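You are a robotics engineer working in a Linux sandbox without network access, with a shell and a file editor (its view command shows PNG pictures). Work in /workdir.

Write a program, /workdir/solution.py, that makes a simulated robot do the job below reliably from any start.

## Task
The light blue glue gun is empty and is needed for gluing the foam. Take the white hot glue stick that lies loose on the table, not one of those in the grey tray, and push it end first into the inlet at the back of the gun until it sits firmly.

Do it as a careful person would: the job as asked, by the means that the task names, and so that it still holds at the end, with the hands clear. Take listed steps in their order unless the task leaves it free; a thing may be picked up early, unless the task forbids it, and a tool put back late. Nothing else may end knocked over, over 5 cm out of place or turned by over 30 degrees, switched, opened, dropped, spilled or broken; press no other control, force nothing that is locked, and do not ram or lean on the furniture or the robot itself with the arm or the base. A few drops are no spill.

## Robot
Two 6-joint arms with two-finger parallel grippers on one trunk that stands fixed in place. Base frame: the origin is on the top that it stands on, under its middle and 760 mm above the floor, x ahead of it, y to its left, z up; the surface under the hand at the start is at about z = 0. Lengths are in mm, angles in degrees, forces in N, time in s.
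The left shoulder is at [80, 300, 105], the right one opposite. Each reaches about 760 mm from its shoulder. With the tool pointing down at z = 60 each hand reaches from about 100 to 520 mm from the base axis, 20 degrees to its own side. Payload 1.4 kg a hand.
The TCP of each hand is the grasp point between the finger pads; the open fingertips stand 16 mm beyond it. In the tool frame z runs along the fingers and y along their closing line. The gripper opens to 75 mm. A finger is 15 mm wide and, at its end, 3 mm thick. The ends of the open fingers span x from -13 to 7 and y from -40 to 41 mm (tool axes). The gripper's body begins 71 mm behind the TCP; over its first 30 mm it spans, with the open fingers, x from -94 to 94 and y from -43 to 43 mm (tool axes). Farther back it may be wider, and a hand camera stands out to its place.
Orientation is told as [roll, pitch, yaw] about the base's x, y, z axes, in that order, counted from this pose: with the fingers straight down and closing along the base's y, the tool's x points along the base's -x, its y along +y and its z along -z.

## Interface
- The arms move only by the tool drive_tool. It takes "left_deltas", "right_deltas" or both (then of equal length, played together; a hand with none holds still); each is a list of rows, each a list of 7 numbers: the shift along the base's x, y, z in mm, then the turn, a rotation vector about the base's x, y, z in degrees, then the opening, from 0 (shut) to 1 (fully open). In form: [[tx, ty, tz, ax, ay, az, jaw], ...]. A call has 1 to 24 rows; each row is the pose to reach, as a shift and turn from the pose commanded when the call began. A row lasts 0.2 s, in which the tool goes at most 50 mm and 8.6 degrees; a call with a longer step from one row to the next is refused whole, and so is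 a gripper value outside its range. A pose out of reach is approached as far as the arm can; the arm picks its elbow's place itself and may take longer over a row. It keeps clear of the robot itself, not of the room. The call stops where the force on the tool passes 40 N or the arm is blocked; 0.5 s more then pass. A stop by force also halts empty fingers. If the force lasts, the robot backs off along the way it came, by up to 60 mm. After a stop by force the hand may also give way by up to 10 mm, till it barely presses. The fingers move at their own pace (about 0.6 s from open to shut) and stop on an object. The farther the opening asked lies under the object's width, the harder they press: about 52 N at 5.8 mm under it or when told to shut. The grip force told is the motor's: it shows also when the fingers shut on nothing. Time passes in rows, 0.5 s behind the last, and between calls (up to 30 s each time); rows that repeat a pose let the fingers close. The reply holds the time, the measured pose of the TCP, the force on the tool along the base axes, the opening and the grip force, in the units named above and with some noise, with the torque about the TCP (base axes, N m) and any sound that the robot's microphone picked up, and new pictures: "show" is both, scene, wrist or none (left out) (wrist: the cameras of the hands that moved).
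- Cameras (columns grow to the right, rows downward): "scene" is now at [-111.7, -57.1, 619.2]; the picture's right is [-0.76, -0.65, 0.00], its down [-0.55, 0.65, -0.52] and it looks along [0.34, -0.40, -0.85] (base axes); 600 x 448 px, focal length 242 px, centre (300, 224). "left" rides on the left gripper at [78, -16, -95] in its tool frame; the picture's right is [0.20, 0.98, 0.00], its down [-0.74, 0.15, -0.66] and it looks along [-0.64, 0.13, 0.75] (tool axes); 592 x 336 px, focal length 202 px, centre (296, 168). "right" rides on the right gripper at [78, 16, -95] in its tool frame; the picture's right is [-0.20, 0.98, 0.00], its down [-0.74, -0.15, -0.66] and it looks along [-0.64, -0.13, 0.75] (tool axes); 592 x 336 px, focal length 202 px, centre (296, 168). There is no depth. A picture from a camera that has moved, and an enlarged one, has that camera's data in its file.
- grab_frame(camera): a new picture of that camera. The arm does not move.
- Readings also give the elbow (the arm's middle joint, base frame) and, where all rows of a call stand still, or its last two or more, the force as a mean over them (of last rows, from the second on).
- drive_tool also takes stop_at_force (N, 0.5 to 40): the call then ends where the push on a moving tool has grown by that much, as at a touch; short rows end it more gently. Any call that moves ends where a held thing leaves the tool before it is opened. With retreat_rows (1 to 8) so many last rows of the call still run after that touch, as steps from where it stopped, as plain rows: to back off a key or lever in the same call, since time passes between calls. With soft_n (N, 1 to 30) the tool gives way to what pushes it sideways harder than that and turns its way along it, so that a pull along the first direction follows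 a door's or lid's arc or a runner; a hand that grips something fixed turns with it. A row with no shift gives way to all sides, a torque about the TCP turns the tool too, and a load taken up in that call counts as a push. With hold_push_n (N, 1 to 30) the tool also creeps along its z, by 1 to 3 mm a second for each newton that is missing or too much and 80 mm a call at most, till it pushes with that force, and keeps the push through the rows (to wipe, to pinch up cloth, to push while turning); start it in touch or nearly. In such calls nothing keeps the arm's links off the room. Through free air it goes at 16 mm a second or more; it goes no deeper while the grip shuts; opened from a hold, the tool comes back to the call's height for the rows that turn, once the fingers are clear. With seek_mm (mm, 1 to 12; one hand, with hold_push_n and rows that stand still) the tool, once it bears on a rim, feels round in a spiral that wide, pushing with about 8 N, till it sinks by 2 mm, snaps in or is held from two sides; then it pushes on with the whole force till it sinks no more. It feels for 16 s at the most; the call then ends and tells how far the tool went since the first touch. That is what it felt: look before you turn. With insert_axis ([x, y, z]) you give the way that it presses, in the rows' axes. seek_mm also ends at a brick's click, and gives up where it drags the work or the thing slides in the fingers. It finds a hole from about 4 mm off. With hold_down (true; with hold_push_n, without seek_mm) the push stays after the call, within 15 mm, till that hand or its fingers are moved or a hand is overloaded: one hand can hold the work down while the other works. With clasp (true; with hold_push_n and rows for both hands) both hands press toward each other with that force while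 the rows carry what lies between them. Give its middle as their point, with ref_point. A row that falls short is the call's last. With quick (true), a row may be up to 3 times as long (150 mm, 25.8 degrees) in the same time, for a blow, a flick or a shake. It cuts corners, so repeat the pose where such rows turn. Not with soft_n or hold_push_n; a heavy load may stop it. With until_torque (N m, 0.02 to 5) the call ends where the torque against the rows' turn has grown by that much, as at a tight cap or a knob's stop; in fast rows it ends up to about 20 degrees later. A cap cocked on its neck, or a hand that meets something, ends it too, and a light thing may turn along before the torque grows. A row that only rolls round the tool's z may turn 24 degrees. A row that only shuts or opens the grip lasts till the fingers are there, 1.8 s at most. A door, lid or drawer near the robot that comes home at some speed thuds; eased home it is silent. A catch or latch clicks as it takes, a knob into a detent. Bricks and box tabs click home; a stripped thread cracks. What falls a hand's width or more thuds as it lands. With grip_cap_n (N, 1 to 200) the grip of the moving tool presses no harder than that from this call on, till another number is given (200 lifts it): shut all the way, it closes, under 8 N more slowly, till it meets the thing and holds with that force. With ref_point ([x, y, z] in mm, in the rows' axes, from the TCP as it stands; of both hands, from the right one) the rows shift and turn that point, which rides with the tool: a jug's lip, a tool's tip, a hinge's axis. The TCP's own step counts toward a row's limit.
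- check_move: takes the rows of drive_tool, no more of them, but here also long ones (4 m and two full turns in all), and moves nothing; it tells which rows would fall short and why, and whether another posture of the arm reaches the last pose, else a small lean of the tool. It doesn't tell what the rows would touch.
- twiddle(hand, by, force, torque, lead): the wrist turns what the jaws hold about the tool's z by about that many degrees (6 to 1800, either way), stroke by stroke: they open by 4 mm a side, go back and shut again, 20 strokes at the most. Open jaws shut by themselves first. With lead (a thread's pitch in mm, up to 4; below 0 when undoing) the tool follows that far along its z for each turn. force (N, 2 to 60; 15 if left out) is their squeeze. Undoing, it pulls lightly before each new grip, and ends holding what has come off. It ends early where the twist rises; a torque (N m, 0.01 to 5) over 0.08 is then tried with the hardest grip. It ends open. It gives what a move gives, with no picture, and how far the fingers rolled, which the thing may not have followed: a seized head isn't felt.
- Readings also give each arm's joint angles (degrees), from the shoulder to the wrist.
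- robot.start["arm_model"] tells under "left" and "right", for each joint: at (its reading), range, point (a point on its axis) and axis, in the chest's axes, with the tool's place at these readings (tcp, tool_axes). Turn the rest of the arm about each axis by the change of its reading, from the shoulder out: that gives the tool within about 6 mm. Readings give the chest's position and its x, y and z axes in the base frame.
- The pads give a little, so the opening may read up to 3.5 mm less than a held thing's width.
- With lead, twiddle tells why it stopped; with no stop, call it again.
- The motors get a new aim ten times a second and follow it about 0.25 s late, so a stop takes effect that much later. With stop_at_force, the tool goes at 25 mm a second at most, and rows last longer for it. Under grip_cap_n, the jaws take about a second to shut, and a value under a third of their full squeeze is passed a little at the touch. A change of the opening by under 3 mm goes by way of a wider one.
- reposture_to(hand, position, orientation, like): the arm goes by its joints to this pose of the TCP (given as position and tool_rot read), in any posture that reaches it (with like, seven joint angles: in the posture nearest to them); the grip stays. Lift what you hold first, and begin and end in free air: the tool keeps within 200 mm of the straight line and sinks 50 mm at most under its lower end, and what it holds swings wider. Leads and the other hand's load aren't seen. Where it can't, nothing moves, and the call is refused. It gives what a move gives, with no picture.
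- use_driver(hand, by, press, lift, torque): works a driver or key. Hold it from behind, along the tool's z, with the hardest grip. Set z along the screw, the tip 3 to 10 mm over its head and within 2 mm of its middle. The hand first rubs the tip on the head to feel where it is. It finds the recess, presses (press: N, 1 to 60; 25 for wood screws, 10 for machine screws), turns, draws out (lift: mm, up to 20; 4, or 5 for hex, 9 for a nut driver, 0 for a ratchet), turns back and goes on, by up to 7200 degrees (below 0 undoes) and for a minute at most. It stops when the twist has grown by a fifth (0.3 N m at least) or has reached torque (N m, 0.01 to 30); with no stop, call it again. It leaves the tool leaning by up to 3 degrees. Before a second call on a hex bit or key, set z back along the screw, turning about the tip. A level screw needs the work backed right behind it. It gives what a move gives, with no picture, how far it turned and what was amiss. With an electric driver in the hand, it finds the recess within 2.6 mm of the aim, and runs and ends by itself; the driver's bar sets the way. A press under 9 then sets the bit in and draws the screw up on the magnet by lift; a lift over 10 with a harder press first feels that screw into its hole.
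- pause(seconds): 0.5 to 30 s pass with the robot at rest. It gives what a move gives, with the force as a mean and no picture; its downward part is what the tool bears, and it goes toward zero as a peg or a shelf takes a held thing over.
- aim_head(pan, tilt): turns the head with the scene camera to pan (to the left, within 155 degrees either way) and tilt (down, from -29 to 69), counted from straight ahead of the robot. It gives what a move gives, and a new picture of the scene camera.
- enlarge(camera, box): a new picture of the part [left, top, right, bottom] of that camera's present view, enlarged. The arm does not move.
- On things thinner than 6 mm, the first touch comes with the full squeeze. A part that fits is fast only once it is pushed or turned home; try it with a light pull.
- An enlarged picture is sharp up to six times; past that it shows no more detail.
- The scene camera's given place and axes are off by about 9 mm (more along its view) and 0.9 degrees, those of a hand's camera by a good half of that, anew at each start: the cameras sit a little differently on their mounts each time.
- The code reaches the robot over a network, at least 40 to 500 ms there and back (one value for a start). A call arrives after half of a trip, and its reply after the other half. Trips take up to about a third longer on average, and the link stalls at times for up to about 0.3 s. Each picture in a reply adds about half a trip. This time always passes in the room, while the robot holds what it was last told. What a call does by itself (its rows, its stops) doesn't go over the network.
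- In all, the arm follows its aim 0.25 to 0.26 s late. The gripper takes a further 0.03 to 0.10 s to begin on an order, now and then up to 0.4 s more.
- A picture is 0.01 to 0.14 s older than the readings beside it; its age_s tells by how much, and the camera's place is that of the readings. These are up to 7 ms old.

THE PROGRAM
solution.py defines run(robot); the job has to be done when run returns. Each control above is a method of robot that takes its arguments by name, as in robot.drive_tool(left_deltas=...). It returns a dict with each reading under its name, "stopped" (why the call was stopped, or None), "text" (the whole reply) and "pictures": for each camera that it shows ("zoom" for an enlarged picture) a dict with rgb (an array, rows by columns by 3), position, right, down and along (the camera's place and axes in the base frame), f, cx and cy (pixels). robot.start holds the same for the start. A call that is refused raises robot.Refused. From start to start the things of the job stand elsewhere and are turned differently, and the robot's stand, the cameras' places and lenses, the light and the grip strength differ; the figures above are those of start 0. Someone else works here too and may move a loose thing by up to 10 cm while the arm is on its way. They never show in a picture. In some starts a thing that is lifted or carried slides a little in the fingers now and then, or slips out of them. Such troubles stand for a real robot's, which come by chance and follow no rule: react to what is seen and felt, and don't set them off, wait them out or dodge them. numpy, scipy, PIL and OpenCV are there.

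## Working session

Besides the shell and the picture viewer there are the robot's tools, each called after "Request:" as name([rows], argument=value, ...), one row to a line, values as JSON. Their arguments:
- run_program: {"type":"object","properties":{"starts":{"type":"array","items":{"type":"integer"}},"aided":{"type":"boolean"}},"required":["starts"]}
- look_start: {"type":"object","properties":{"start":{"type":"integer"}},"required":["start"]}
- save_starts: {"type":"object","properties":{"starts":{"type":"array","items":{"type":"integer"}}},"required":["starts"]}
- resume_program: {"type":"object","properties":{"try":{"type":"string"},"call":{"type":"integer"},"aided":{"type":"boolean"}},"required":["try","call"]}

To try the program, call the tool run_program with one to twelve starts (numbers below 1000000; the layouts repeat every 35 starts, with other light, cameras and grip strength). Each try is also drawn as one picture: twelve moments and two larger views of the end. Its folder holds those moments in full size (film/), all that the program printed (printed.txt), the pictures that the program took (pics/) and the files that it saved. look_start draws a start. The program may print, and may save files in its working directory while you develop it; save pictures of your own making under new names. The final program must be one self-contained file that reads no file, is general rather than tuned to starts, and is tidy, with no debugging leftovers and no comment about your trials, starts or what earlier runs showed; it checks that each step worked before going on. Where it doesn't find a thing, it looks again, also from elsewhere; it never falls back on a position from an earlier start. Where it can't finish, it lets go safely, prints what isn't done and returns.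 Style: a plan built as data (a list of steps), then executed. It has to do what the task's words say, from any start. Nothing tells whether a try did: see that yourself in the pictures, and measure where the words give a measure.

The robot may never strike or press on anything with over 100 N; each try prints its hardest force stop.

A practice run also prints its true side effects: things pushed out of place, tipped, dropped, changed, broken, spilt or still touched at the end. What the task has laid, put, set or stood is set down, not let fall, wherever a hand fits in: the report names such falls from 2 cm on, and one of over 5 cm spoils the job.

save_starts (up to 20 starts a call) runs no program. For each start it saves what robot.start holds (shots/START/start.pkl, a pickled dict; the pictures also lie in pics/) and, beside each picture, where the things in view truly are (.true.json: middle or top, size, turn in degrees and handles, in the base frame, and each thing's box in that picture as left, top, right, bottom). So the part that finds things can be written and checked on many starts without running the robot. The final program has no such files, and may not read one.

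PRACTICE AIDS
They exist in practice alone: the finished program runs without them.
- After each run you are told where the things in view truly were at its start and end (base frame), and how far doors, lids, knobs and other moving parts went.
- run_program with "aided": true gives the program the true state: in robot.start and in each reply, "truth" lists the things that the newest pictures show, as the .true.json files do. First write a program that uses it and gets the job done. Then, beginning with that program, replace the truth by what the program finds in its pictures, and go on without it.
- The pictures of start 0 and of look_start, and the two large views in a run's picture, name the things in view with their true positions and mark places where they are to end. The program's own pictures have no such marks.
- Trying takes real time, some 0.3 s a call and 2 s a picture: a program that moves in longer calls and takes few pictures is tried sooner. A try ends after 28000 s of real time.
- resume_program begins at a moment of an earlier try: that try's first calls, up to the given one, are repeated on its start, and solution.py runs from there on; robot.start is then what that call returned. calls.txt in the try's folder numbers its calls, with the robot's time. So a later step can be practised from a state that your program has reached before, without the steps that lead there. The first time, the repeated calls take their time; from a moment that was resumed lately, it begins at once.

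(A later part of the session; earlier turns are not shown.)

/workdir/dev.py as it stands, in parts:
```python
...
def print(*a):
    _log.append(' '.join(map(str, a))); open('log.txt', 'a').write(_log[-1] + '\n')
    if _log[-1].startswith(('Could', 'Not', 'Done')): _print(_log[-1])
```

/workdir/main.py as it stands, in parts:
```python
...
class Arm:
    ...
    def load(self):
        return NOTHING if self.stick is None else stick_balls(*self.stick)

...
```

```bash
cd /workdir && cat dev.py sm.py ov.py chk.py chk2.py ed.py b.sh cat.sh
```

```text
# ---------------------------------------------------------------- development tracing
import pickle, time, os, traceback
np.set_printoptions(precision=1, suppress=True, linewidth=200)
DEV = dict(n=0, calls=0, job=None, truth={}, t0=time.time())
def _pt(u): return tuple(int(x) for x in np.clip((np.array(u)-.5)*16,-1e6,1e6))
def _save(im, tag):
    DEV['n'] += 1; cv2.putText(im, f"{DEV['calls']} {tag}", (4,16), 0, .5, (255,0,0), 1, cv2.LINE_AA)
    cv2.imwrite(f"ov{DEV['n']:03d}_{tag.split()[0]}.jpg", im[...,::-1])
def _line(im, pic, a, b, col, r):
    side = unit(np.cross(b-a, a-pic['position']))
    for k in (-1,1): cv2.line(im, _pt(project(pic,a+k*r*side)), _pt(project(pic,b+k*r*side)), col, 1, cv2.LINE_AA, 4)
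def _wrap(name, show, owner=None):
    old = getattr(owner, name) if owner else globals()[name]
    def new(*a, **k):
        r = old(*a, **k)
        try: show(r, *a, **k)
        except Exception: traceback.print_exc()
        return r
    setattr(owner, name, new) if owner else globals().__setitem__(name, new)
def _gun(r, pic, pose, reach=40):
    im = pic['rgb'].copy()
    for p, c in ((pose,(0,0,255)), (r[1],(255,0,0))):
        for h in outline(pic, p): cv2.polylines(im, [np.clip((h-.5)*16,-1e6,1e6).astype(np.int32)], True, c, 1, cv2.LINE_AA, 4)
    _save(im, f'gun {r[0]:.2f}'); print(f"    #{DEV['n']} gun share {r[0]:.2f} shift", r[1][0]-pose[0], 'turn', turn_between(pose[1], r[1][1]))
def _sides(r, pic, a, b, reach, lean):
    im = pic['rgb'].copy(); _line(im, pic, a, b, (0,0,255), 0); _line(im, pic, *r[1], (0,255,0), 4.5)
    _save(im, f'sides {r[0]:.2f}'); print(f"    #{DEV['n']} sides {r[0]:.2f} off", np.linalg.norm(r[1]-[a,b],axis=1), f'w {r[2]:.1f}', f'len {np.linalg.norm(b-a):.0f}')
_wrap('refine_gun', _gun); _wrap('stick_sides', _sides)
_wrap('stick_end', lambda r,*a: print(f'    end {r[0]:.2f} {r[1]:.1f}'))
_wrap('loose_stick_score', lambda r,*a: print(f'    loose {r[0]:.2f}', r[1].ravel()))
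_wrap('fit_standing_gun', lambda r,*a: print(f'    standing {r[0]:.2f}', r[1][0], round(heading_of(r[1][1][:,0]))))
_wrap('camera_by_fingers', lambda r,p,g: print(f'    mount {r[0]:.2f}', r[1]-p['position']))
_wrap('choose_pick', lambda r,*a: print('    pick', [round(float(v),1) if not isinstance(v,str) else v for v in r]))
_wrap('choose_team', lambda r,*a: print('    team', round(r[0],1), r[1], inverse(r[1],*r[2])[0].round(), inverse(OTHER[r[1]],*r[3])[0].round()))
_wrap('choose_feeding', lambda r,j: print('    views', r[0], [(c, round(float(angle_about_bore(j.gun, e))), round(float(unit(j.gun[0]-e) @ j.gun[1][:,0]),2)) for c,p in r[1] for e in [j.head['position'] if p is None else place(p, CAMERA_AT[c])]]))
_wrap('find_way', lambda r,s,a,b,*x: print('    way', s, a.round(), b.round(), None if r is None else len(r)))
_wrap('sight_stick', lambda r,*a: print('  stick tip', r[0], 'way', np.degrees(r[1][1:]), _true()))
_wrap('creep', lambda r,j,*a: print('  creep', np.array(r), held_line(j)[0], _true()))
_wrap('correct', lambda r,s,*a: print('    bias', s.side, s.drift, turn_between(np.eye(3), s.skew)), Arm)
_wrap('grip', lambda r,s,*a,**k: print('    grip', s.side, a[0], r, 'at', s.pose()[0]), Arm)
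def _true():
    t = DEV['truth']; s = ' '.join(f"{k} {np.hstack(v).astype(int).tolist()}" for k, v in t.items())
    if 'gun' in t and 'stick' in t and t['stick'][2] > 60:
        g = standing(np.array(t['gun'][0]) - 15.1 * flat(t['gun'][1]), t['gun'][1]); s += f" in-gun {within(g, t['stick']) + 50 * X} D {91.5 - np.linalg.norm(np.array(DEV.get('goal', 0)) - t['stick']):.1f}"
    return s
def _call(r, job, control, **k):
    DEV['calls'] += 1
    for t in r.get('truth', []):
        if t['name'] == 'glue gun': DEV['truth']['gun'] = (t['centre'], t.get('yaw'), t.get('tilt'))
        if t['name'] == 'glue gun inlet': DEV['goal'] = t['top']
        if t['name'] == 'hot glue stick' and not 6.5 < t['centre'][2] < 8: DEV['truth']['stick'] = t['centre']
    extra = [l for l in r['text'].split('\n') if any(w in l.lower() for w in ('reach','sound','stopped','click','thud','hear'))]
    if extra and control == 'drive_tool': print('    !', DEV['calls'], [e[:110] for e in extra])
_wrap('call', _call, Job)
def _stepped(step, i):
    def act(job):
        DEV['job'] = job; DEV['step'] = step.name
        print(f"== {step.name} (call {DEV['calls']}, t {job.reading['time']}, real {time.time()-DEV['t0']:.0f})", _true())
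        robot, job.robot = job.robot, None
        pickle.dump((i, job), open(f"job{DEV['calls']}.pkl", 'wb')); job.robot = robot
        step.act(job)
    return step._replace(act=act)
import sys, types
_m = sys.modules['devstate'] = types.ModuleType('devstate'); _m.Job, _m.Arm = Job, Arm
Job.__module__ = Arm.__module__ = 'devstate'
_wrap('measure_depth', lambda r,*a: print('  depth', int(r[0]), None if r[1] is None else round(float(r[1]),1), _true()))
PLAN = [_stepped(s, i) for i, s in enumerate(PLAN)]
def _push(r, s, *a, **k):
    j = s.job
    if DEV.get('step') == 'pick the stick up' and s.pose()[0][2] < 32: print('    down', s.pose()[0], s.told('wrist_force'))
    if DEV.get('step') == 'feed it in' and s is j.feeder and s.stick is not None: print('    tip', held_line(j)[0], 'gun', j.gun[0][:2])
    if DEV.get('step') == 'push the stick home' and s is j.pusher:
        G = j.gun[1]; print('    push', within(j.gun, s.pose()[0]), 'F', s.told('wrist_force') @ G, 'H', within(j.gun, j.holder.pose()[0]), s.gap())
_wrap('move', _push, Arm)
def restore(robot, folder, call):
    i, job = pickle.load(open(f'/workdir/runs/{folder}/job{call}.pkl', 'rb'))
    job.robot = robot; DEV['calls'] = call
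    if 'left_position' in robot.start: job.reading = robot.start
    return i, job
_print = print
_log = []
def print(*a):
    _log.append(' '.join(map(str, a))); open('log.txt', 'a').write(_log[-1] + '\n')
    if _log[-1].startswith(('Could', 'Not', 'Done')): _print(_log[-1])
import sys,glob,re
# usage: sm.py RUNPREFIX : one line per try
for d in sorted(glob.glob(f'runs/{sys.argv[1]}*'),key=lambda d:(d[:8],int(d.split('start')[1]))):
    try: L=open(d+'/log.txt').read().split('\n')
    except Exception: print(d,'no log'); continue
    n=int(d.split('start')[1]); g=lambda w:[l for l in L if l.strip().startswith(w)]
    pk=[re.sub(r"[\[\]',]|\.0","",l.split('pick')[1]).strip() for l in g('pick')]
    cr=[re.findall(r'-?[\d.]+',l)[0] for l in g('creep')]
    guns=re.findall(r'gun \[(\d+), (-?\d+), \d+, (-?\d+)',' '.join(L)); mv=''
    if guns: a,b=[[int(v) for v in guns[k]] for k in (0,-1)]; mv=f'gun moved {((a[0]-b[0])**2+(a[1]-b[1])**2)**.5:.0f} turn {(b[2]-a[2]+180)%360-180}'
    dp=[l.strip()[6:].split(' gun')[0].split(' stick')[0].replace('np.float64','')[:14] for l in g('depth')]
    ing=re.findall(r'\] D (\S+)',' '.join(L)); t=re.findall(r'call (\d+), t ([\d.]+), real (\d+)',' '.join(L))
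    print(d[5:],f'L{n%35}','pick',pk,'creep',' '.join(cr),mv,'depth',dp,'true',ing[-1] if ing else None,'calls/t/real',*t[-1], '|', L[-2][:9])
    for l in g('Could')+g('Traceback'): print('      ',l[10:120])
import sys,glob,re
from PIL import Image
# usage: ov.py run cols first last [scale]
run,cols,a,b=sys.argv[1],int(sys.argv[2]),int(sys.argv[3]),int(sys.argv[4]); k=float(sys.argv[5]) if len(sys.argv)>5 else 1
fs=[f for f in sorted(glob.glob(f'runs/{run}*/ov*')) if a<=int(re.search(r'ov(\d+)',f).group(1))<=b]
ims=[Image.open(f) for f in fs]; w=max(i.width for i in ims); rows=[ims[i:i+cols] for i in range(0,len(ims),cols)]
hs=[max(i.height for i in r) for r in rows]; M=Image.new('RGB',(w*cols,sum(hs))); y=0
for r,h in zip(rows,hs):
    for j,i in enumerate(r): M.paste(i,(j*w,y))
    y+=h
M.resize((int(M.width*k),int(M.height*k)),Image.LANCZOS).save('my/m.png')
# offline check of the planners over all layouts
import sys,pickle,time
from main import *
np.set_printoptions(precision=1,suppress=True,linewidth=200)
L=pickle.load(open('my/layouts.pkl','rb'))
def lay(n):
    l=L[n]; d=pickle.load(open(f'data/{35+n}.pkl','rb'))
    gun=standing(l['ring'],l['yaw']); ends=l['stick']+np.outer([-50,50],flat(l['sdir'])); ends[:,2]=3.5
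    return gun,ends,d
if __name__=='__main__':
  for n in (map(int,sys.argv[1:]) if sys.argv[1:] else range(35)):
    gun,ends,d=lay(n); pic=d['wide']
    r=choose_pick(ends,gun,pic['position'],pic,[])
    f=rate_feeding(r[1],gun,PICK_POINT+r[4]*slanted(r[3]),slanted(r[3]),pic['position'],[]); f=f.min(),FEED_ROLLS[f.argmin()]
    t=choose_team(gun,28,[])
    print(n,int(L[n]['yaw']),'| pick %.1f'%r[0],r[1][0],*map(int,r[2:]),'| feed %.1f %d'%f,'| team %.1f'%t[0],t[1][0],inverse(t[1],*t[2])[0].astype(int),inverse(OTHER[t[1]],*t[3])[0].astype(int),'%.0f %.0f'%(inverse(t[1],*t[2])[1],inverse(OTHER[t[1]],*t[3])[1]))
from chk import *
class R:
    def __init__(s,n): s.start=pickle.load(open(f'shots/{n}/start.pkl','rb'))
for n in (map(int,sys.argv[1:]) if sys.argv[1:] else range(35)):
    gun,ends,d=lay(n); pic=d['wide']; job=Job(R(n)); job.gun=gun; job.head=d['scene']
    _,side,k,slant,out,roll=choose_pick(ends,gun,pic['position'],pic,[])
    arm=job.arms[side]; arm.stick=PICK_POINT+out*slanted(slant),slanted(slant)
    job.feeder=arm; t0=time.time(); roll,views=choose_feeding(job); near=along_bore(gun,*arm.stick,roll,-5); txt='%.1fs'%(time.time()-t0)
    hb=balls_at(near,hand_balls(side,6))
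    for c,p in views:
        P=job.head if p is None else posed_by(p,job.arms[c].lens); e=P['position']
        part=seen_part(P,place(gun,-10*X),place(gun,(-5-out+14)*X),hb)
        txt+=' | %s ang %4d along %5.2f d %3d len %2d bd %.1f el %d'%(c[0],angle_about_bore(gun,e),unit(gun[0]-e)@gun[1][:,0],np.linalg.norm(e-gun[0]),np.linalg.norm(part[0]-part[1]) if part else 0,job.backdrop(e[None],place(gun,np.outer([-50,-35,-20,-8],X)))[0],np.degrees(np.arcsin(unit(e-gun[0])[2])))
    print('%2d'%n,int(L[n]['yaw']),side[0],slant,int(roll),txt)
class Ed:
    def __init__(s,f): s.f=f; s.s=open(f).read()
    def __enter__(s): return s
    def __exit__(s,t,*a):
        if t is None: open(s.f,'w').write(s.s)
    def between(s,a,b,new):
        assert s.s.count(a)==1,(a,s.s.count(a))
        i=s.s.index(a); j=s.s.index(b,i) if b else len(s.s); s.s=s.s[:i]+new+s.s[j:]
    def rep(s,a,b):
        assert s.s.count(a)==1,(a,s.s.count(a)); s.s=s.s.replace(a,b)
sh cat.sh kin.py vis.py gunfit.py fine.py plan.py main.py dev.py "$@" && python3 -c "import runpy; runpy.run_path('solution.py')"
cat "$@" | grep -v -E '^from (kin|vis|gunfit|stickfit|plan|fine) import' > solution.py
```

```bash
cd /workdir && python3 sm.py 027 && grep -v "^    tip\|^    down\|^    push" runs/027_start47/log.txt | cut -c1-170 | sed -n 1,150p
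```

```text
027_start41 L6 pick ['0.6 left 1 0 68 0', '1.5 left 1 0 68 -8', '1.7 right 1 168 62 8', '2 right 0 22 68 0', '2.4 left 1 0 62 8'] creep  gun moved 0 turn 0 depth [] true -244.3 calls/t/real 148 283.1 355 | Not done:
       pick the stick up: the stick is not where it was.
       pick the stick up: the stick is not where it was.
       line it up with the inlet: the stick was not seen at the inlet.
       line it up with the inlet: the stick was not seen at the inlet.
       line it up with the inlet: the stick was not seen at the inlet.
       bring the stick behind the inlet: it has to be taken anew.
       pick the stick up: the stick is not in the fingers.
       pick the stick up: the stick is not where it was.
027_start42 L7 pick ['1.5 left 1 0 62 8'] creep  gun moved 0 turn 0 depth [] true -17.9 calls/t/real 50 68.2 86 | Not done:
       bring the stick behind the inlet: the left arm found no free way.
       clear the view: the left arm found no free way.
       clear the view: the left arm found no free way.
       clear the view: the left arm found no free way.
       clear the view: the left arm found no free way.
       clear the view: the left arm found no free way.
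       clear the view: the left arm found no free way.
       clear the view: the left arm found no free way.
       clear the hands: the left arm found no free way.
027_start43 L8 pick ['0 right 1 0 68 0'] creep 1.6 9.4 27.1 gun moved 25 turn -22 depth ['1 21.4', '1 41.2'] true 41.3 calls/t/real 208 378.4 488 | Done: the
       check that it sits firmly: it is not seen at its full depth.
027_start44 L9 pick ['0 right 0 10 68 0'] creep 9.9 26.1 gun moved 2 turn -1 depth ['1 43.0'] true 41.0 calls/t/real 121 192.7 260 | Done: the
027_start46 L11 pick ['3.7 right 1 0 68 8'] creep 9.7 26. gun moved 2 turn -1 depth ['1 42.7'] true 41.5 calls/t/real 149 220.4 319 | Done: the
       line it up with the inlet: the stick was not seen at the inlet.
027_start47 L12 pick ['0.3 left 1 0 68 0'] creep 2.5 2.5 2.3 2.3 2.3 10.6 26.5 gun moved 6 turn 1 depth ['1 39.6', '1 40.2'] true 41.8 calls/t/real 290 443.1 561 | Done: the
       check that it sits firmly: it is not seen at its full depth.
027_start49 L14 pick ['0 right 1 0 68 0', '2.5 right 0 22 80 8'] creep 10.3 26.8 9. 26.6 gun moved 11 turn -2 depth ['0 None', '0 None', '0 None', '0 None', '0 None', '1 39.9', '1 39.6'] true 41.2 calls/t/real 330 482.9 640 | Done: the
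       line it up with the inlet: the stick was not seen at the inlet.
       take hold of gun and stick: the stick is not in the fingers.
       check the stick in the gun: the stick is not in the gun.
       check that it sits firmly: it is not seen at its full depth.
027_start52 L17 pick ['0.8 left 1 0 74 -8'] creep 10.2 26.3 gun moved 8 turn 0 depth ['1 42.1'] true 42.1 calls/t/real 146 248.9 346 | Done: the
== clear the view (call 0, t 0.0, real 0) 
    way left [-0. 25. 72. 83. -0. -0.] [  0. -35.  80.  85.   0.   0.] 21
    way right [ 0. 25. 73. 82.  0.  0.] [  0. -35.  80.  85.   0.   0.] 21
== check the hand cameras (call 2, t 5.8, real 4) gun [294, -122, 53, 55, 0]
    mount 0.89 [ 2.4 -2.5 -4.1]
    mount 0.88 [  1.   -3.2 -12.5]
== find the glue gun (call 4, t 5.8, real 6) gun [294, -122, 53, 55, 0]
    standing 0.91 [ 286.9 -150.8   94. ] 55
    #1 gun share 0.96 shift [ 3.7 -1.5 -4.7] turn [-0.2 -0.5  0.1]
== find the loose stick (call 7, t 8.3, real 12) gun [294, -122, 53, 55, 0]
    #2 sides 0.99 off [0.2 0.7] w 6.8 len 84
    end 0.75 3.5
    end 0.96 -3.9
    loose 0.99 [144.2 -75.6   3.5 145.2  24.    3.5]
== pick the stick up (call 10, t 11.9, real 21) gun [294, -122, 53, 55, 0] stick [140, -10, 4]
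    pick [0.3, 'left', 1.0, 0.0, 68.0, 0.0]
    way left [ -1. -35.  79.  85.   0.  -0.] [-82.  22.  85.  70.  14.  14.] 34
    #3 sides 0.83 off [8.1 8.7] w 7.0 len 83
    end 0.04 -9.4
    end 0.88 -24.7
    bias left [-8.5  0.3 -0. ] [ 0.   0.  -0.4]
    way left [-83.  22.  85.  70.  14.  14.] [-76.  29.  81.  70.   0.  14.] 5
    #4 sides 0.85 off [4.4 4.1] w 7.4 len 83
    end 0.12 7.8
    end 0.10 7.3
    bias left [-4.3  0.2 -0. ] [ 0.   0.  -0.6]
    #5 sides 0.89 off [0.1 0.3] w 7.4 len 83
    end 0.20 5.3
    end 0.13 5.7
    bias left [-4.2  0.2 -0. ] [ 0.   0.  -0.3]
    ! 23 ['stopped in row 5 (left hand): the force on the tool changed by as much as was asked; the commanded pose now li']
    grip left 0 5.6 at [144.2 -41.5  22.2]
== bring the stick behind the inlet (call 26, t 40.6, real 46) gun [294, -122, 53, 55, 0] stick [141, -12, 43]
    views -80.0 [('right', -36, 0.33), ('right', 30, 0.37)]
    way left [-77.  29.  83.  69.   0.  13.] [-85.  15. 114.   7.  41.  96.] 23
    #6 gun share 0.92 shift [ 1.8 26.7 -0. ] turn [1.4 0.4 1.1]
    bias left [ -6.4 -24.4  -0.4] [-1.4 -0.5 -1.4]
    way left [-85.  15. 114.   7.  41.  96.] [-86.  22. 111. -30.  45.  45.] 11
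== line it up with the inlet (call 31, t 55.3, real 66) gun [294, -122, 53, 55, 0] stick [253, -170, 131] in-gun [-10.4   6.1   1.9] D -11.1
    way right [  2. -35.  80.  85.  -2.   2.] [ -3.   5. 105.  76.  26. 103.] 20
    #7 gun share 0.91 shift [-4.1 15.2 -3.7] turn [-1.  -2.2  1.5]
    bias right [  3.8 -17.7   0. ] [ 1.   2.2 -1.5]
    way right [ -3.   5. 105.  76.  25. 103.] [ 42. -14.  97.  70. -17.  92.] 20
    #8 gun share 0.90 shift [2.5 4.8 4.4] turn [0.9 0.  0.6]
    bias right [  1.6 -20.3  -4.9] [ 0.   2.2 -2.2]
    #9 sides 0.89 off [7.2 6. ] w 7.5 len 42
    #10 sides 1.00 off [4.3 4.2] w 7.2 len 42
    end 0.50 21.9
    end 0.30 22.0
  stick tip [-12.9   7.5   3.6] way [1.1 1.5] gun [294, -122, 53, 55, 0] stick [253, -169, 130] in-gun [-9.1  6.6  1.5] D -9.8
    way right [ 42. -14.  97.  70. -17.  91.] [  1.   3. 105.  74.  26. 105.] 19
    #11 gun share 0.94 shift [-2.  -1.6 -5.6] turn [-0.8 -0.2 -0.3]
    bias right [  4.  -18.9  -0.2] [ 0.8  2.4 -1.8]
    way right [  1.   3. 105.  74.  26. 105.] [ 43. -14.  97.  70. -17.  92.] 18
    #12 gun share 0.93 shift [3.1 2.2 4.6] turn [0.9 0.2 0.1]
    bias right [  0.6 -19.2  -5.3] [-0.1  2.2 -2. ]
    #13 sides 0.55 off [0.1 0.1] w 7.4 len 69
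    #14 sides 1.00 off [0.1 0.1] w 7.1 len 69
    end 0.38 2.8
    end 0.95 3.0
  stick tip [-19.2  -1.1   0.1] way [ 0. -0.] gun [294, -122, 53, 55, 0] stick [254, -181, 134] in-gun [-19.   -1.1  -0.7] D -19.4
    way right [ 42. -13.  97.  70. -17.  91.] [  0.   3. 105.  74.  26. 105.] 19
    #15 gun share 0.94 shift [-2. -1. -6.] turn [-1.  -0.1 -0.3]
    bias right [  3.1 -18.6  -0.3] [ 0.9  2.4 -1.7]
    way right [  0.   4. 105.  74.  26. 105.] [ 42. -14.  97.  70. -17.  91.] 18
    #16 gun share 0.93 shift [2.3 2.2 4.4] turn [0.9 0.2 0.2]
    bias right [  0.5 -18.6  -5.3] [-0.1  2.2 -1.9]
    #17 sides 0.57 off [0.2 0.2] w 7.3 len 74
    #18 sides 1.00 off [0.1 0. ] w 7.1 len 74
    end 0.40 0.2
    end 0.89 0.0
  stick tip [-14.2  -0.7  -0.2] way [-0.1 -0.1] gun [294, -122, 53, 55, 0] stick [256, -178, 131] in-gun [-14.3  -1.   -1. ] D -14.7
== feed it in (call 54, t 94.7, real 111) gun [294, -122, 53, 55, 0] stick [258, -174, 126] in-gun [-7.8 -0.3 -2.4] D -8.2
    way right [ 42. -14.  97.  70. -17.  91.] [  0.   4. 105.  74.  26. 105.] 18
    #19 gun share 0.95 shift [-2.9 -0.3 -6. ] turn [-1.  -0.1 -0.1]
    bias right [  3.6 -18.9  -0.3] [ 0.9  2.3 -1.7]
    way right [  0.   4. 105.  75.  26. 105.] [ 43. -14.  97.  70. -17.  92.] 18
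    #20 gun share 0.92 shift [2.3 3.7 4.2] turn [1.  0.1 0.5]
    bias right [  1.3 -20.4  -5. ] [-0.1  2.1 -2.2]
    #21 sides 0.63 off [0.4 0.2] w 7.4 len 74
    #22 sides 1.00 off [0.1 0.2] w 7.0 len 74
  stick tip [-7.6 -0.1 -1. ] way [ 0. -0.] gun [294, -122, 53, 55, 0] stick [259, -173, 127] in-gun [-7.2 -0.6 -0.8] D -7.7
    #23 gun share 0.90 shift [ 0.1 -0.3 -0.2] turn [ 0.   0.1 -0.1]
    #24 gun share 0.91 shift [ 0.1 -0.1 -0.1] turn [ 0.   0.1 -0. ]
    #25 gun share 0.90 shift [ 0.  -0.  -0.1] turn [ 0.   0.1 -0.1]
  creep [2.5 4.1] [ 2.5 -0.7 -0.8] gun [294, -122, 53, 55, 0] stick [264, -166, 122] in-gun [ 2.7 -0.7  0.2] D 2.2
    way right [ 43. -14.  97.  70. -17.  92.] [  1.   4. 105.  74.  26. 105.] 18
    #26 gun share 0.94 shift [-1.2 -2.2 -5.7] turn [-1.  -0.3 -0.5]
    bias right [  3.2 -18.4  -0.5] [ 0.9  2.4 -1.6]
    way right [  1.   4. 105.  74.  26. 105.] [ 43. -14.  97.  70. -17.  92.] 18
    #27 gun share 0.91 shift [1.7 4.3 4.1] turn [1.  0.3 0.6]
    bias right [  1.2 -20.4  -5.1] [-0.1  2.1 -2.3]
    #28 sides 0.62 off [0.1 0.2] w 7.5 len 74
    #29 sides 1.00 off [1.9 2. ] w 7.1 len 74
  stick tip [-7.7 -1.6  1.3] way [-0.2 -0.3] gun [294, -122, 53, 55, 0] stick [261, -172, 128] in-gun [-6.2 -1.6  1.2] D -6.7
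    #30 gun share 0.91 shift [ 0.1 -0.   0.1] turn [-0.1  0.  -0.1]
    #31 gun share 0.91 shift [-0.  0. -0.] turn [-0.1  0.1 -0. ]
    #32 gun share 0.91 shift [ 0.2  0.3 -0.1] turn [-0.1  0.1 -0.1]
  creep [2.5 3.9] [ 2.5 -0.4 -0.2] gun [294, -122, 53, 55, 0] stick [262, -166, 121] in-gun [ 2.3  1.  -1.3] D 1.2
    way right [ 42. -14.  97.  70. -17.  91.] [  1.   4. 105.  74.  26. 105.] 18
    #33 gun share 0.94 shift [-2.4 -0.9 -5.8] turn [-1.  -0.1 -0.3]
    bias right [  4.  -20.   -0.4] [ 0.9  2.3 -2. ]
    way right [  1.   4. 105.  74.  26. 105.] [ 43. -13.  97.  70. -17.  92.] 18
    #34 gun share 0.91 shift [3.  1.5 4.1] turn [1.1 0.  0.1]
    bias right [  1.  -19.   -5.1] [-0.2  2.3 -2.1]
    #35 sides 0.63 off [0.3 0.4] w 7.4 len 74
    #36 sides 1.00 off [0.3 0.3] w 7.1 len 74
  stick tip [-8.1  0.7  2.9] way [0.2 0.2] gun [294, -122, 53, 55, 0] stick [260, -170, 129] in-gun [-5.9  0.3  2.6] D -7.1
    #37 gun share 0.89 shift [ 0.2  0.1 -0.1] turn [-0.1  0.2 -0. ]
    #38 gun share 0.90 shift [ 0.1 -0.1 -0.2] turn [-0.   0.2 -0. ]
    #39 gun share 0.91 shift [ 0.   0.2 -0. ] turn [-0.1  0.2 -0.1]
  creep [2.3 3.6] [ 2.3 -0.3  1.7] gun [295, -121, 53, 55, 0] stick [263, -165, 122] in-gun [ 1.7  1.  -0.4] D 1.8
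    way right [ 43. -13.  97.  70. -17.  92.] [  0.   3. 105.  74.  26. 104.] 19
    #40 gun share 0.93 shift [-2.9  0.2 -5.8] turn [-1.1 -0.  -0.2]
    bias right [  4.  -19.9  -0.5] [ 0.9  2.3 -1.9]
    way right [  0.   4. 105.  74.  26. 105.] [ 43. -13.  97.  70. -17.  92.] 18
    #41 gun share 0.93 shift [2.3 2.8 3.9] turn [1.  0.1 0.3]
    bias right [  1.7 -20.5  -4.8] [-0.1  2.2 -2.2]
    #42 sides 0.63 off [0.1 0.2] w 7.4 len 74
    #43 sides 1.00 off [0.2 0.3] w 7.1 len 74
  stick tip [-7.6  0.3  2.6] way [0.2 0.2] gun [295, -121, 53, 55, 0] stick [260, -170, 128] in-gun [-6.5  0.6  1. ] D -6.5
    #44 gun share 0.91 shift [ 0.3 -0.2 -0.2] turn [0.  0.2 0. ]
    #45 gun share 0.90 shift [-0.  -0.   0.1] turn [ 0.   0.1 -0.1]
    #46 gun share 0.89 shift [ 0.1  0.2 -0.1] turn [ 0.   0.2 -0.2]
    #47 gun share 0.91 shift [-0.2  1.1 -0.1] turn [ 0.   0.1 -0.3]
  creep [2.3 5.1] [ 2.3 -0.7 -1.2] gun [295, -120, 53, 55, 0] stick [262, -165, 120] in-gun [ 1.8  1.2 -2.9] D 1.8
    way right [ 43. -13.  97.  70. -18.  91.] [  1.   3. 105.  74.  26. 105.] 19
    #48 gun share 0.94 shift [-1.2 -1.5 -5.1] turn [-1.1 -0.1 -0.5]
    bias right [  3.4 -19.3  -0.8] [ 1.   2.3 -1.6]
    way right [  1.   3. 105.  74.  26. 105.] [ 43. -13.  97.  70. -18.  92.] 18
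    #49 gun share 0.92 shift [2.  3.3 3.8] turn [1.  0.1 0.3]
    bias right [  1.5 -20.3  -5.1] [-0.   2.2 -2. ]
    #50 sides 0.63 off [0.3 0.3] w 7.3 len 74
    #51 sides 1.00 off [0.3 0.2] w 7.0 len 74
  stick tip [-7.4  0.3 -0.4] way [0.4 0.4] gun [295, -120, 53, 55, 0] stick [259, -170, 126] in-gun [-6.4  0.8 -1.4] D -6.4
    #52 gun share 0.91 shift [ 0.2 -0.3 -0.2] turn [0.1 0.1 0. ]
    #53 gun share 0.91 shift [ 0.1 -0.1 -0.3] turn [ 0.1  0.1 -0.1]
    #54 gun share 0.91 shift [ 0.1  0.3 -0.1] turn [ 0.1  0.1 -0.2]
  creep [2.3 3.7] [2.3 0.7 0.3] gun [295, -120, 53, 55, 0] stick [262, -164, 121] in-gun [ 1.9  1.8 -1.6] D 1.2
    way right [ 42. -14.  97.  70. -17.  91.] [  1.   3. 105.  74.  26. 105.] 19
    #55 gun share 0.93 shift [-2.  -1.1 -6. ] turn [-1.  -0.2 -0.4]
    bias right [  4.  -19.6  -0.3] [ 0.9  2.5 -1.6]
    way right [  1.   3. 105.  74.  26. 105.] [ 43. -14.  97.  70. -18.  92.] 19
    #56 gun share 0.91 shift [1.8 3.7 4. ] turn [0.9 0.3 0.4]
    bias right [  1.6 -21.2  -4.8] [ 0.   2.1 -2. ]
    #57 sides 0.63 off [0.2 0.3] w 7.4 len 74
    #58 sides 1.00 off [0.2 0.3] w 7.1 len 74
  stick tip [-7.7  0.1 -0.5] way [0.1 0.4] gun [295, -120, 53, 55, 0] stick [259, -170, 126] in-gun [-6.4  0.8 -1.4] D -7.1
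    #59 gun share 0.92 shift [ 0.1 -0.2  0. ] turn [0.1 0.  0. ]
    #60 gun share 0.91 shift [0.  0.1 0. ] turn [ 0.   0.1 -0.1]
```

```bash
cd /workdir && grep -v "^    tip\|^    down\|^    push\|^    way\|^    bias" runs/027_start49/log.txt | cut -c1-150 | sed -n 22,95p
```

```text
    end 0.96 2.5
    end 0.94 -0.3
    ! 21 ['stopped in row 7 (right hand): the force on the tool changed by as much as was asked; the commanded pose now l']
    grip right 0 6.0 at [ 418.4 -346.3   12.8]
== bring the stick behind the inlet (call 24, t 31.8, real 41) stick [432, -346, 55] gun [326, -273, 55, -107, 4]
    views 0.0 [('scene', -50, 0.5), ('left', -90, 0.79)]
    #6 gun share 0.93 shift [  1.8 -11.7  -0.2] turn [-1.4  6.2  2.2]
== line it up with the inlet (call 30, t 44.9, real 58) stick [357, -206, 153] gun [326, -273, 55, -107, 4] in-gun [-31.6  10.1  13.6] D -32.6
    #7 gun share 0.89 shift [ 12.   -6.  -15.1] turn [1.5 4.  2.8]
    #8 gun share 0.90 shift [  2.1 -27.8  19.4] turn [-1.4  0.7  2.8]
    #9 sides 0.96 off [15.6 14.4] w 7.3 len 42
    #10 sides 0.55 off [9.9 9.2] w 6.4 len 42
    end 0.40 21.9
    end 0.39 -11.5
  stick tip [-35.   36.6  -6.3] way [ 3.8 -0.6] stick [357, -206, 153] gun [326, -273, 55, -107, 4] in-gun [-31.6  10.1  13.6] D -32.6
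    #11 gun share 0.87 shift [ 12.2  -6.4 -15.5] turn [1.6 4.  3.2]
    #12 gun share 0.89 shift [-0.3  0.5  0.3] turn [-0.  -0.2  0. ]
    #13 sides 1.00 off [2.6 2.5] w 7.6 len 33
    #14 sides 0.35 off [4.5 8.9] w 4.8 len 56
Could not line it up with the inlet: the stick was not seen at the inlet.
== clear the view (call 39, t 53.7, real 74) stick [321, -206, 150] gun [326, -273, 55, -107, 4] in-gun [-21.4 -24.4  17.4] D -25.2
== find the glue gun (call 42, t 62.6, real 84) stick [208, -298, 341] gun [326, -273, 55, -107, 4] in-gun [ -35.7 -105.5  243. ] D -202.2
    standing 0.90 [ 330.4 -246.2   94. ] -107
    #15 gun share 0.89 shift [ 14.4  -7.6 -15.2] turn [ 1.4  3.9 -0.7]
== bring the stick behind the inlet (call 45, t 63.6, real 90) stick [208, -298, 341] gun [326, -273, 55, -107, 4] in-gun [ -35.7 -105.5  243. ] D -20
    views 20.0 [('left', -67, 0.33), ('left', 3, 0.92)]
    #16 gun share 0.79 shift [  1.3 -19.2  -3.8] turn [-2.6  6.   3.9]
== line it up with the inlet (call 50, t 76.3, real 109) stick [328, -184, 148] gun [326, -273, 55, -107, 4] in-gun [-38.9 -24.1   2.2] D -41.1
    #17 gun share 0.81 shift [ -0.3 -33.8  39.4] turn [-4.1  2.1  2.5]
    #18 gun share 0.67 shift [  7.6  19.  -21.6] turn [-0.  -0.9  0.3]
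    #19 sides 0.99 off [5.3 5.5] w 8.1 len 30
    #20 sides 0.65 off [7.6 6.9] w 7.5 len 51
    end 0.67 10.7
    end 0.18 -22.0
  stick tip [-23.8   7.6  -8.2] way [0.4 0.2] stick [328, -184, 148] gun [326, -273, 55, -107, 4] in-gun [-38.9 -24.1   2.2] D -41.1
    #21 gun share 0.85 shift [ -6.4 -18.5  19.1] turn [-0.2  0.7 -0.3]
    #22 gun share 0.80 shift [  5.2  21.8 -28.3] turn [ 0.1 -0.6  0.2]
    #23 sides 0.99 off [2.7 1.9] w 8.3 len 52
    #24 sides 0.67 off [6.  0.6] w 7.2 len 69
    end 0.88 -0.8
    end 0.00 -28.2
  stick tip [-23.6  -5.8  -0.4] way [-5.   0.9] stick [320, -188, 154] gun [326, -273, 55, -107, 4] in-gun [-37.4 -30.6  10.7] D -41.4
    #25 gun share 0.80 shift [ -8.  -24.2  24.9] turn [ 0.2  0.8 -0.2]
    #26 gun share 0.70 shift [  9.5  20.4 -26. ] turn [ 0.2 -1.   0.4]
    #27 sides 0.86 off [1.6 1.2] w 8.3 len 56
    #28 sides 0.53 off [5.8 6.2] w 7.6 len 67
    end 0.77 7.0
    end 0.31 7.5
  stick tip [-8.   7.4 -0.7] way [0.  0.1] stick [317, -199, 148] gun [326, -273, 55, -107, 4] in-gun [-24.6 -30.2  12.5] D -29.2
== feed it in (call 78, t 125.2, real 168) stick [310, -196, 149] gun [326, -273, 55, -107, 4] in-gun [-25.9 -37.8  12.8] D -32.5
    #29 gun share 0.80 shift [ -7.2 -21.1  21.1] turn [-0.3  0.9 -0.4]
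    #30 gun share 0.75 shift [  6.6  20.4 -26.9] turn [-0.  -0.9  0.4]
    #31 sides 0.98 off [1.4 1.2] w 8.4 len 64
    #32 sides 0.55 off [5.5 0.5] w 7.6 len 77
  stick tip [-7.5 -6.9  0.3] way [-4.6  1.4] stick [310, -196, 149] gun [326, -273, 55, -107, 4] in-gun [-25.9 -37.8  12.8] D -32.5
    #33 gun share 0.89 shift [ 0.1  0.8 -4. ] turn [ 2.4 -1.5  0.2]
    #34 gun share 0.92 shift [-2.  -3.2 -7.2] turn [ 2.2 -1.9 -0.1]
    #35 gun share 0.90 shift [-1.2 -2.6 -6.8] turn [ 2.2 -1.8 -0.8]
    #36 gun share 0.92 shift [-0.5 -1.5 -5. ] turn [ 2.2 -1.4 -1. ]
  creep [10.3  0. ] [10.3 -1.  -0.3] stick [312, -208, 138] gun [326, -273, 55, -107, 4] in-gun [-10.6 -32.4  10.3] D -16.2
    #37 gun share 0.91 shift [-0.9 -2.1 -4.4] turn [ 2.4 -1.5 -0.5]
    #38 gun share 0.91 shift [-1.  -1.9 -4.9] turn [ 2.2 -1.5 -0.4]
    #39 gun share 0.91 shift [-1.1 -2.2 -5.2] turn [ 2.4 -1.6 -0.5]
    #40 gun share 0.91 shift [-1.  -2.  -5.7] turn [ 2.1 -1.6 -0.4]
    #41 gun share 0.93 shift [-2.  -3.6 -8. ] turn [ 2.  -1.9 -0.4]
  creep [26.8  1.1] [26.8 -1.9 -0.9] stick [307, -222, 127] gun [326, -273, 55, -107, 4] in-gun [  7.9 -33.1  10.2] D 0.9
    grip right 22.0 22.0 at [ 305.6 -193.9  137.1]
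== let go of it (call 114, t 163.0, real 223) stick [313, -205, 4] gun [326, -273, 55, -107, 4]
== take hold of gun and stick (call 116, t 170.2, real 228) stick [313, -205, 4] gun [326, -273, 55, -107, 4]
    team 0.5 right [-21.  -4. 128.  56.  21.  88.] [-67.  34. 116. -62.  33. -52.]
    #42 gun share 0.84 shift [-1.3 -3.6 -2.7] turn [1.5 6.  3.2]
    #43 gun share 1.00 shift [ 0.2  4.2 -3.7] turn [0.5 1.4 1. ]
    grip right 0 27.0 at [ 314.8 -291.8   67. ]
    #44 gun share 0.73 shift [ -1.3 -16.4  34.5] turn [-4.   2.9  3.7]
```

```bash
cd /workdir && python3 ov.py 027_start49 3 7 10 0.8 && cp my/m.png my/m1.png && python3 ov.py 027_start49 3 17 24 0.8
```

```text
(no output)
```

View /workdir/my/m1.png

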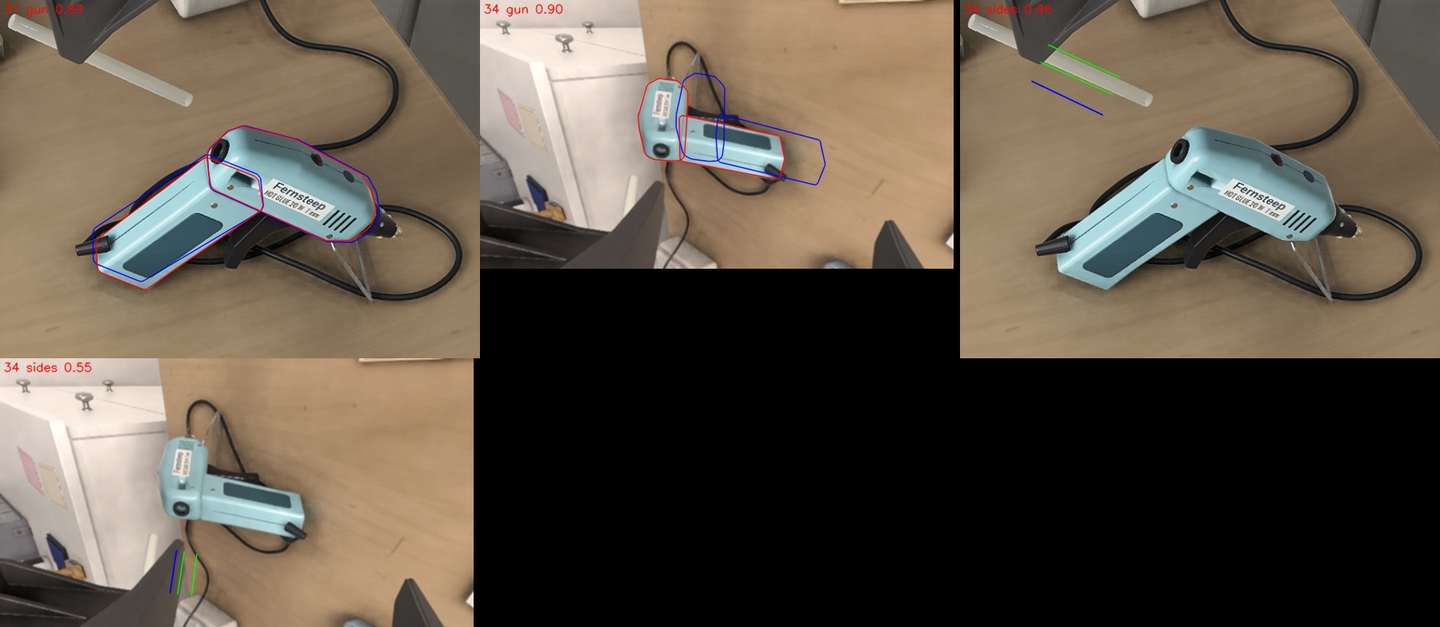

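View /workdir/my/m.png

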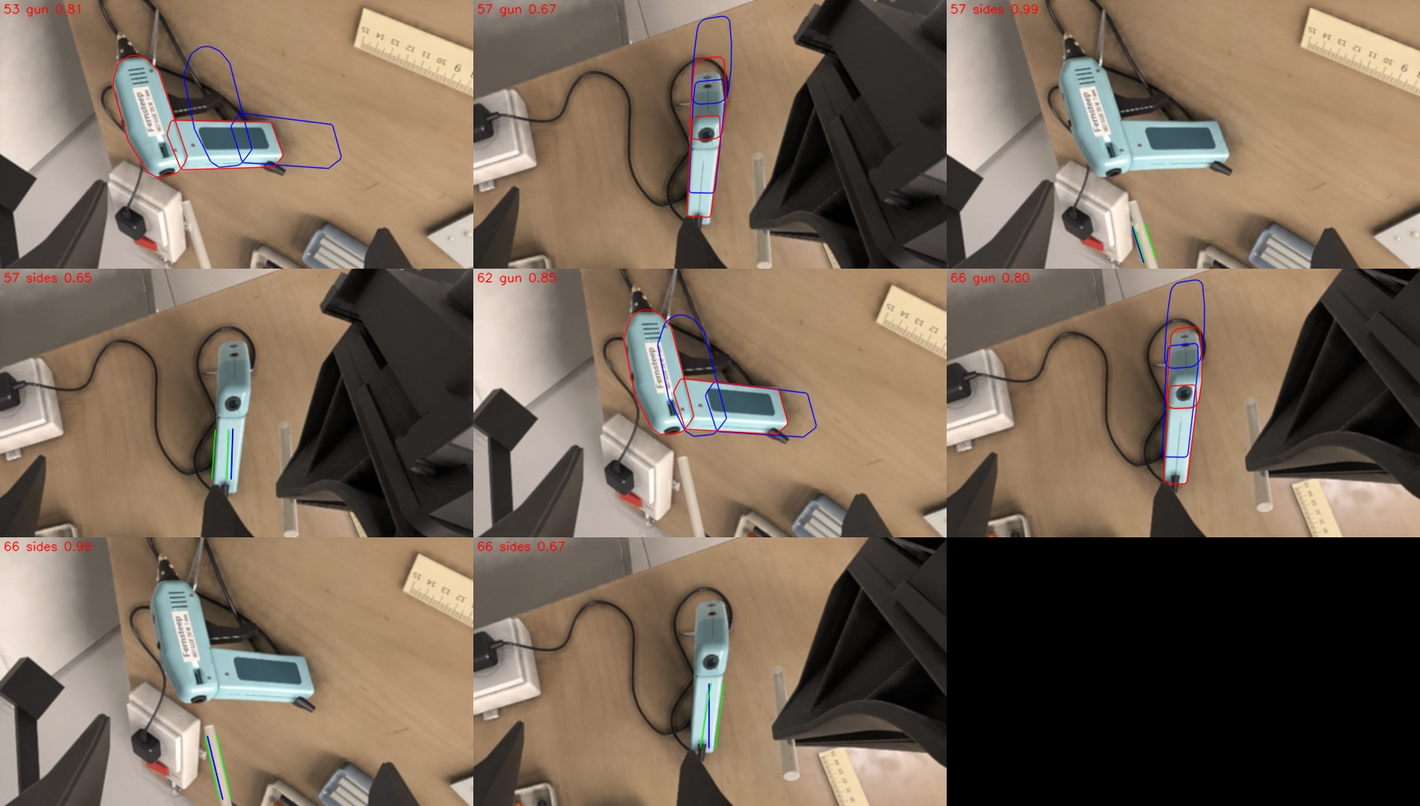

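```bash
cd /workdir && time python3 chk2.py 2>&1 | cut -c1-150; cat runs/027_start49/printed.txt | tail -8; ls runs/027_start49 | grep -v "^ov\|^job"
```

```text
 0 68 l 0 -70 2.3s | s ang   42 along  0.43 d 666 len 34 bd 0.0 el 52 | r ang  -19 along  0.65 d 281 len 42 bd 0.0 el 74
 1 62 l 0 -50 1.7s | r ang   13 along  0.41 d 249 len 43 bd 0.5 el 73 | r ang  -60 along  0.81 d 231 len 43 bd 0.0 el 45
 2 -126 r 0 -20 3.9s | s ang  -36 along  0.32 d 660 len 54 bd 0.0 el 53 | l ang  -79 along  0.56 d 246 len 54 bd 0.0 el 26
 3 82 r 10 -70 1.6s | s ang   44 along  0.40 d 697 len 42 bd 0.0 el 49 | l ang  -35 along  0.02 d 212 len 49 bd 0.0 el 42
 4 73 r 22 -60 1.4s | s ang   45 along  0.39 d 701 len 48 bd 0.1 el 49 | l ang  -10 along -0.11 d 248 len 48 bd 0.0 el 46
 5 -89 r 0 20 0.8s | l ang  -78 along  0.52 d 315 len 49 bd 0.0 el 26 | l ang   40 along  0.90 d 209 len 44 bd 0.0 el 52
 6 84 l 0 -80 3.9s | s ang   38 along  0.40 d 650 len 49 bd 0.2 el 54 | r ang  -49 along  0.73 d 235 len 49 bd 0.0 el 52
 7 73 l 0 -20 0.9s | r ang  -18 along  0.61 d 193 len 43 bd 0.0 el 75 | r ang  -66 along  0.59 d 193 len 43 bd 0.0 el 37
 8 -113 r 0 -20 5.2s | s ang  -40 along  0.41 d 658 len 49 bd 0.2 el 53 | l ang  -84 along  0.65 d 259 len 49 bd 0.0 el 26
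 9 178 r 10 -10 2.9s | s ang  -13 along  0.09 d 635 len 49 bd 0.0 el 56 | l ang  -71 along  0.32 d 223 len 49 bd 0.0 el 25
10 -116 r 0 -20 4.5s | s ang  -40 along  0.37 d 673 len 49 bd 0.2 el 51 | l ang  -82 along  0.62 d 258 len 49 bd 0.0 el 26
11 175 r 0 -10 1.6s | s ang  -15 along -0.03 d 697 len 48 bd 0.0 el 49 | l ang  -69 along  0.29 d 222 len 48 bd 0.0 el 26
12 55 l 0 -80 5.0s | r ang  -36 along  0.34 d 193 len 49 bd 0.0 el 54 | r ang   36 along  0.29 d 265 len 49 bd 0.0 el 52
13 10 l 0 -90 1.7s | r ang  -44 along  0.33 d 190 len 54 bd 0.0 el 47 | r ang   23 along  0.44 d 220 len 54 bd 0.0 el 67
14 -107 r 0 0 1.6s | s ang  -51 along  0.55 d 712 len 48 bd 0.2 el 48 | l ang  -93 along  0.82 d 319 len 48 bd 0.0 el 27
15 -94 r 10 10 2.8s | s ang  -51 along  0.62 d 702 len 49 bd 0.5 el 48 | l ang   72 along  0.89 d 288 len 46 bd 0.0 el 39
16 63 r 22 -40 1.0s | l ang    7 along -0.00 d 232 len 54 bd 0.0 el 53 | l ang   72 along  0.37 d 315 len 54 bd 0.0 el 26
17 53 l 0 -80 4.1s | r ang  -35 along  0.32 d 192 len 55 bd 0.0 el 54 | r ang   30 along  0.38 d 242 len 55 bd 0.0 el 59
18 64 l 0 -80 2.2s | s ang   43 along  0.47 d 670 len 42 bd 0.0 el 52 | r ang   -6 along  0.64 d 245 len 42 bd 0.0 el 83
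19 10 l 0 -80 0.6s | r ang   -5 along  0.54 d 187 len 49 bd 0.0 el 84 | r ang  -71 along  0.49 d 198 len 49 bd 0.0 el 30
20 -179 r 22 -10 2.4s | s ang  -11 along -0.04 d 692 len 43 bd 0.0 el 50 | l ang  -72 along  0.36 d 244 len 43 bd 0.0 el 26
21 90 l 0 0 3.5s | s ang   35 along  0.41 d 629 len 49 bd 0.2 el 57 | r ang   79 along  0.62 d 310 len 49 bd 0.0 el 28
22 178 r 10 -10 3.0s | s ang  -12 along -0.00 d 674 len 54 bd 0.0 el 51 | l ang  -71 along  0.33 d 222 len 54 bd 0.0 el 26
23 -177 r 10 -10 2.2s | s ang  -15 along -0.06 d 711 len 48 bd 0.0 el 48 | l ang  -73 along  0.38 d 244 len 48 bd 0.0 el 26
24 71 l 0 -80 3.9s | s ang   46 along  0.48 d 692 len 46 bd 0.0 el 49 | r ang  -18 along  0.60 d 193 len 49 bd 0.0 el 75
25 178 r 0 -20 2.5s | s ang  -11 along -0.09 d 719 len 42 bd 0.0 el 47 | l ang  -68 along  0.51 d 320 len 42 bd 0.0 el 33
26 182 r 10 -10 2.2s | s ang  -16 along  0.06 d 655 len 43 bd 0.0 el 53 | l ang  -73 along  0.38 d 223 len 43 bd 0.0 el 26
27 -134 r 0 -40 7.2s | s ang  -30 along  0.17 d 675 len 49 bd 0.1 el 51 | l ang  -85 along  0.67 d 244 len 49 bd 0.0 el 26
28 -97 r 0 0 3.4s | s ang  -46 along  0.58 d 665 len 48 bd 0.2 el 52 | l ang   68 along  0.84 d 251 len 48 bd 0.0 el 40
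29 58 l 0 -30 2.2s | r ang  -17 along  0.55 d 193 len 48 bd 0.0 el 75 | r ang   59 along  0.19 d 274 len 48 bd 0.0 el 31
30 -93 r 0 10 1.4s | s ang  -49 along  0.67 d 674 len 42 bd 0.0 el 51 | l ang   67 along  0.81 d 251 len 49 bd 0.0 el 40
31 93 l 0 0 3.8s | s ang   35 along  0.38 d 633 len 49 bd 0.0 el 56 | r ang   78 along  0.58 d 310 len 49 bd 0.0 el 28
32 -90 r 10 0 1.6s | s ang  -41 along  0.69 d 629 len 46 bd 0.1 el 57 | l ang   46 along  0.70 d 226 len 49 bd 0.0 el 53
33 83 r 22 -20 0.7s | s ang   38 along  0.23 d 707 len 55 bd 0.0 el 48 | l ang  -32 along -0.28 d 263 len 55 bd 0.0 el 29
34 -168 r 0 -10 3.6s | s ang  -19 along  0.07 d 664 len 42 bd 0.0 el 52 | l ang  -78 along  0.50 d 223 len 42 bd 0.0 el 25
Could not line it up with the inlet: the stick was not seen at the inlet.
Could not take hold of gun and stick: the stick is not in the fingers.
Could not check the stick in the gun: the stick is not in the gun.
Could not check that it sits firmly: it is not seen at its full depth.
Done: the stick sits firmly in the gun.
calls.txt
film
film.png
log.txt
pics
printed.txt
solution.py
real	2m20.102s
user	1m40.757s
sys	0m39.247s
```

```bash
cd /workdir && python3 -c "
import pickle,numpy as np
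L=pickle.load(open('my/layouts.pkl','rb'))
for n in sorted(L,key=lambda n:L[n]['yaw']): l=L[n]; print(n,int(l['yaw']),np.round(l['ring']).astype(int),np.round(l['stick'][:2]).astype(int),int(l['sdir']),end=' | ')
"; nproc
```

```text
20 -179 [ 337 -166] [ 318 -358] 90 | 23 -177 [ 358 -195] [ 348 -387] 90 | 34 -168 [ 282 -184] [ 304 -374] 135 | 27 -134 [327 -94] [ 450 -241] 90 | 2 -126 [ 287 -152] [ 439 -281] 93 | 10 -116 [ 313 -144] [ 477 -243] 93 | 8 -113 [ 290 -135] [ 464 -226] 90 | 14 -107 [ 331 -259] [ 427 -345] 84 | 28 -97 [ 292 -168] [ 479 -211] 90 | 15 -94 [ 337 -211] [ 526 -242] 111 | 30 -93 [ 283 -224] [ 472 -252] 90 | 32 -90 [ 216 -185] [ 407 -203] 90 | 5 -89 [ 298 -271] [ 493 -282] 90 | 13 10 [ 267 -214] [253 -23] 93 | 19 10 [ 206 -203] [191 -12] 90 | 17 53 [ 326 -182] [186 -52] 90 | 12 55 [ 286 -134] [140 -10] 90 | 29 58 [ 270 -198] [119 -80] 90 | 1 62 [ 267 -212] [ 108 -105] 90 | 16 63 [ 300 -269] [ 139 -165] 87 | 18 64 [ 283 -209] [ 120 -107] 90 | 0 68 [ 276 -208] [ 106 -120] 90 | 24 71 [ 341 -153] [167 -72] 93 | 4 73 [ 337 -206] [ 159 -137] 90 | 7 73 [ 224 -179] [  48 -104] 87 | 3 82 [ 353 -137] [167 -95] 90 | 33 83 [ 319 -265] [ 132 -225] 90 | 6 84 [ 277 -130] [ 89 -91] 87 | 21 90 [247 -96] [ 56 -78] 90 | 31 93 [ 254 -100] [ 62 -94] 90 | 11 175 [ 307 -256] [ 278 -444] 0 | 9 178 [ 224 -194] [ 200 -384] 90 | 22 178 [ 297 -192] [ 287 -378] 99 | 25 178 [ 375 -185] [ 348 -376] 138 | 26 182 [ 260 -200] [ 240 -391] 93 | 2
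```

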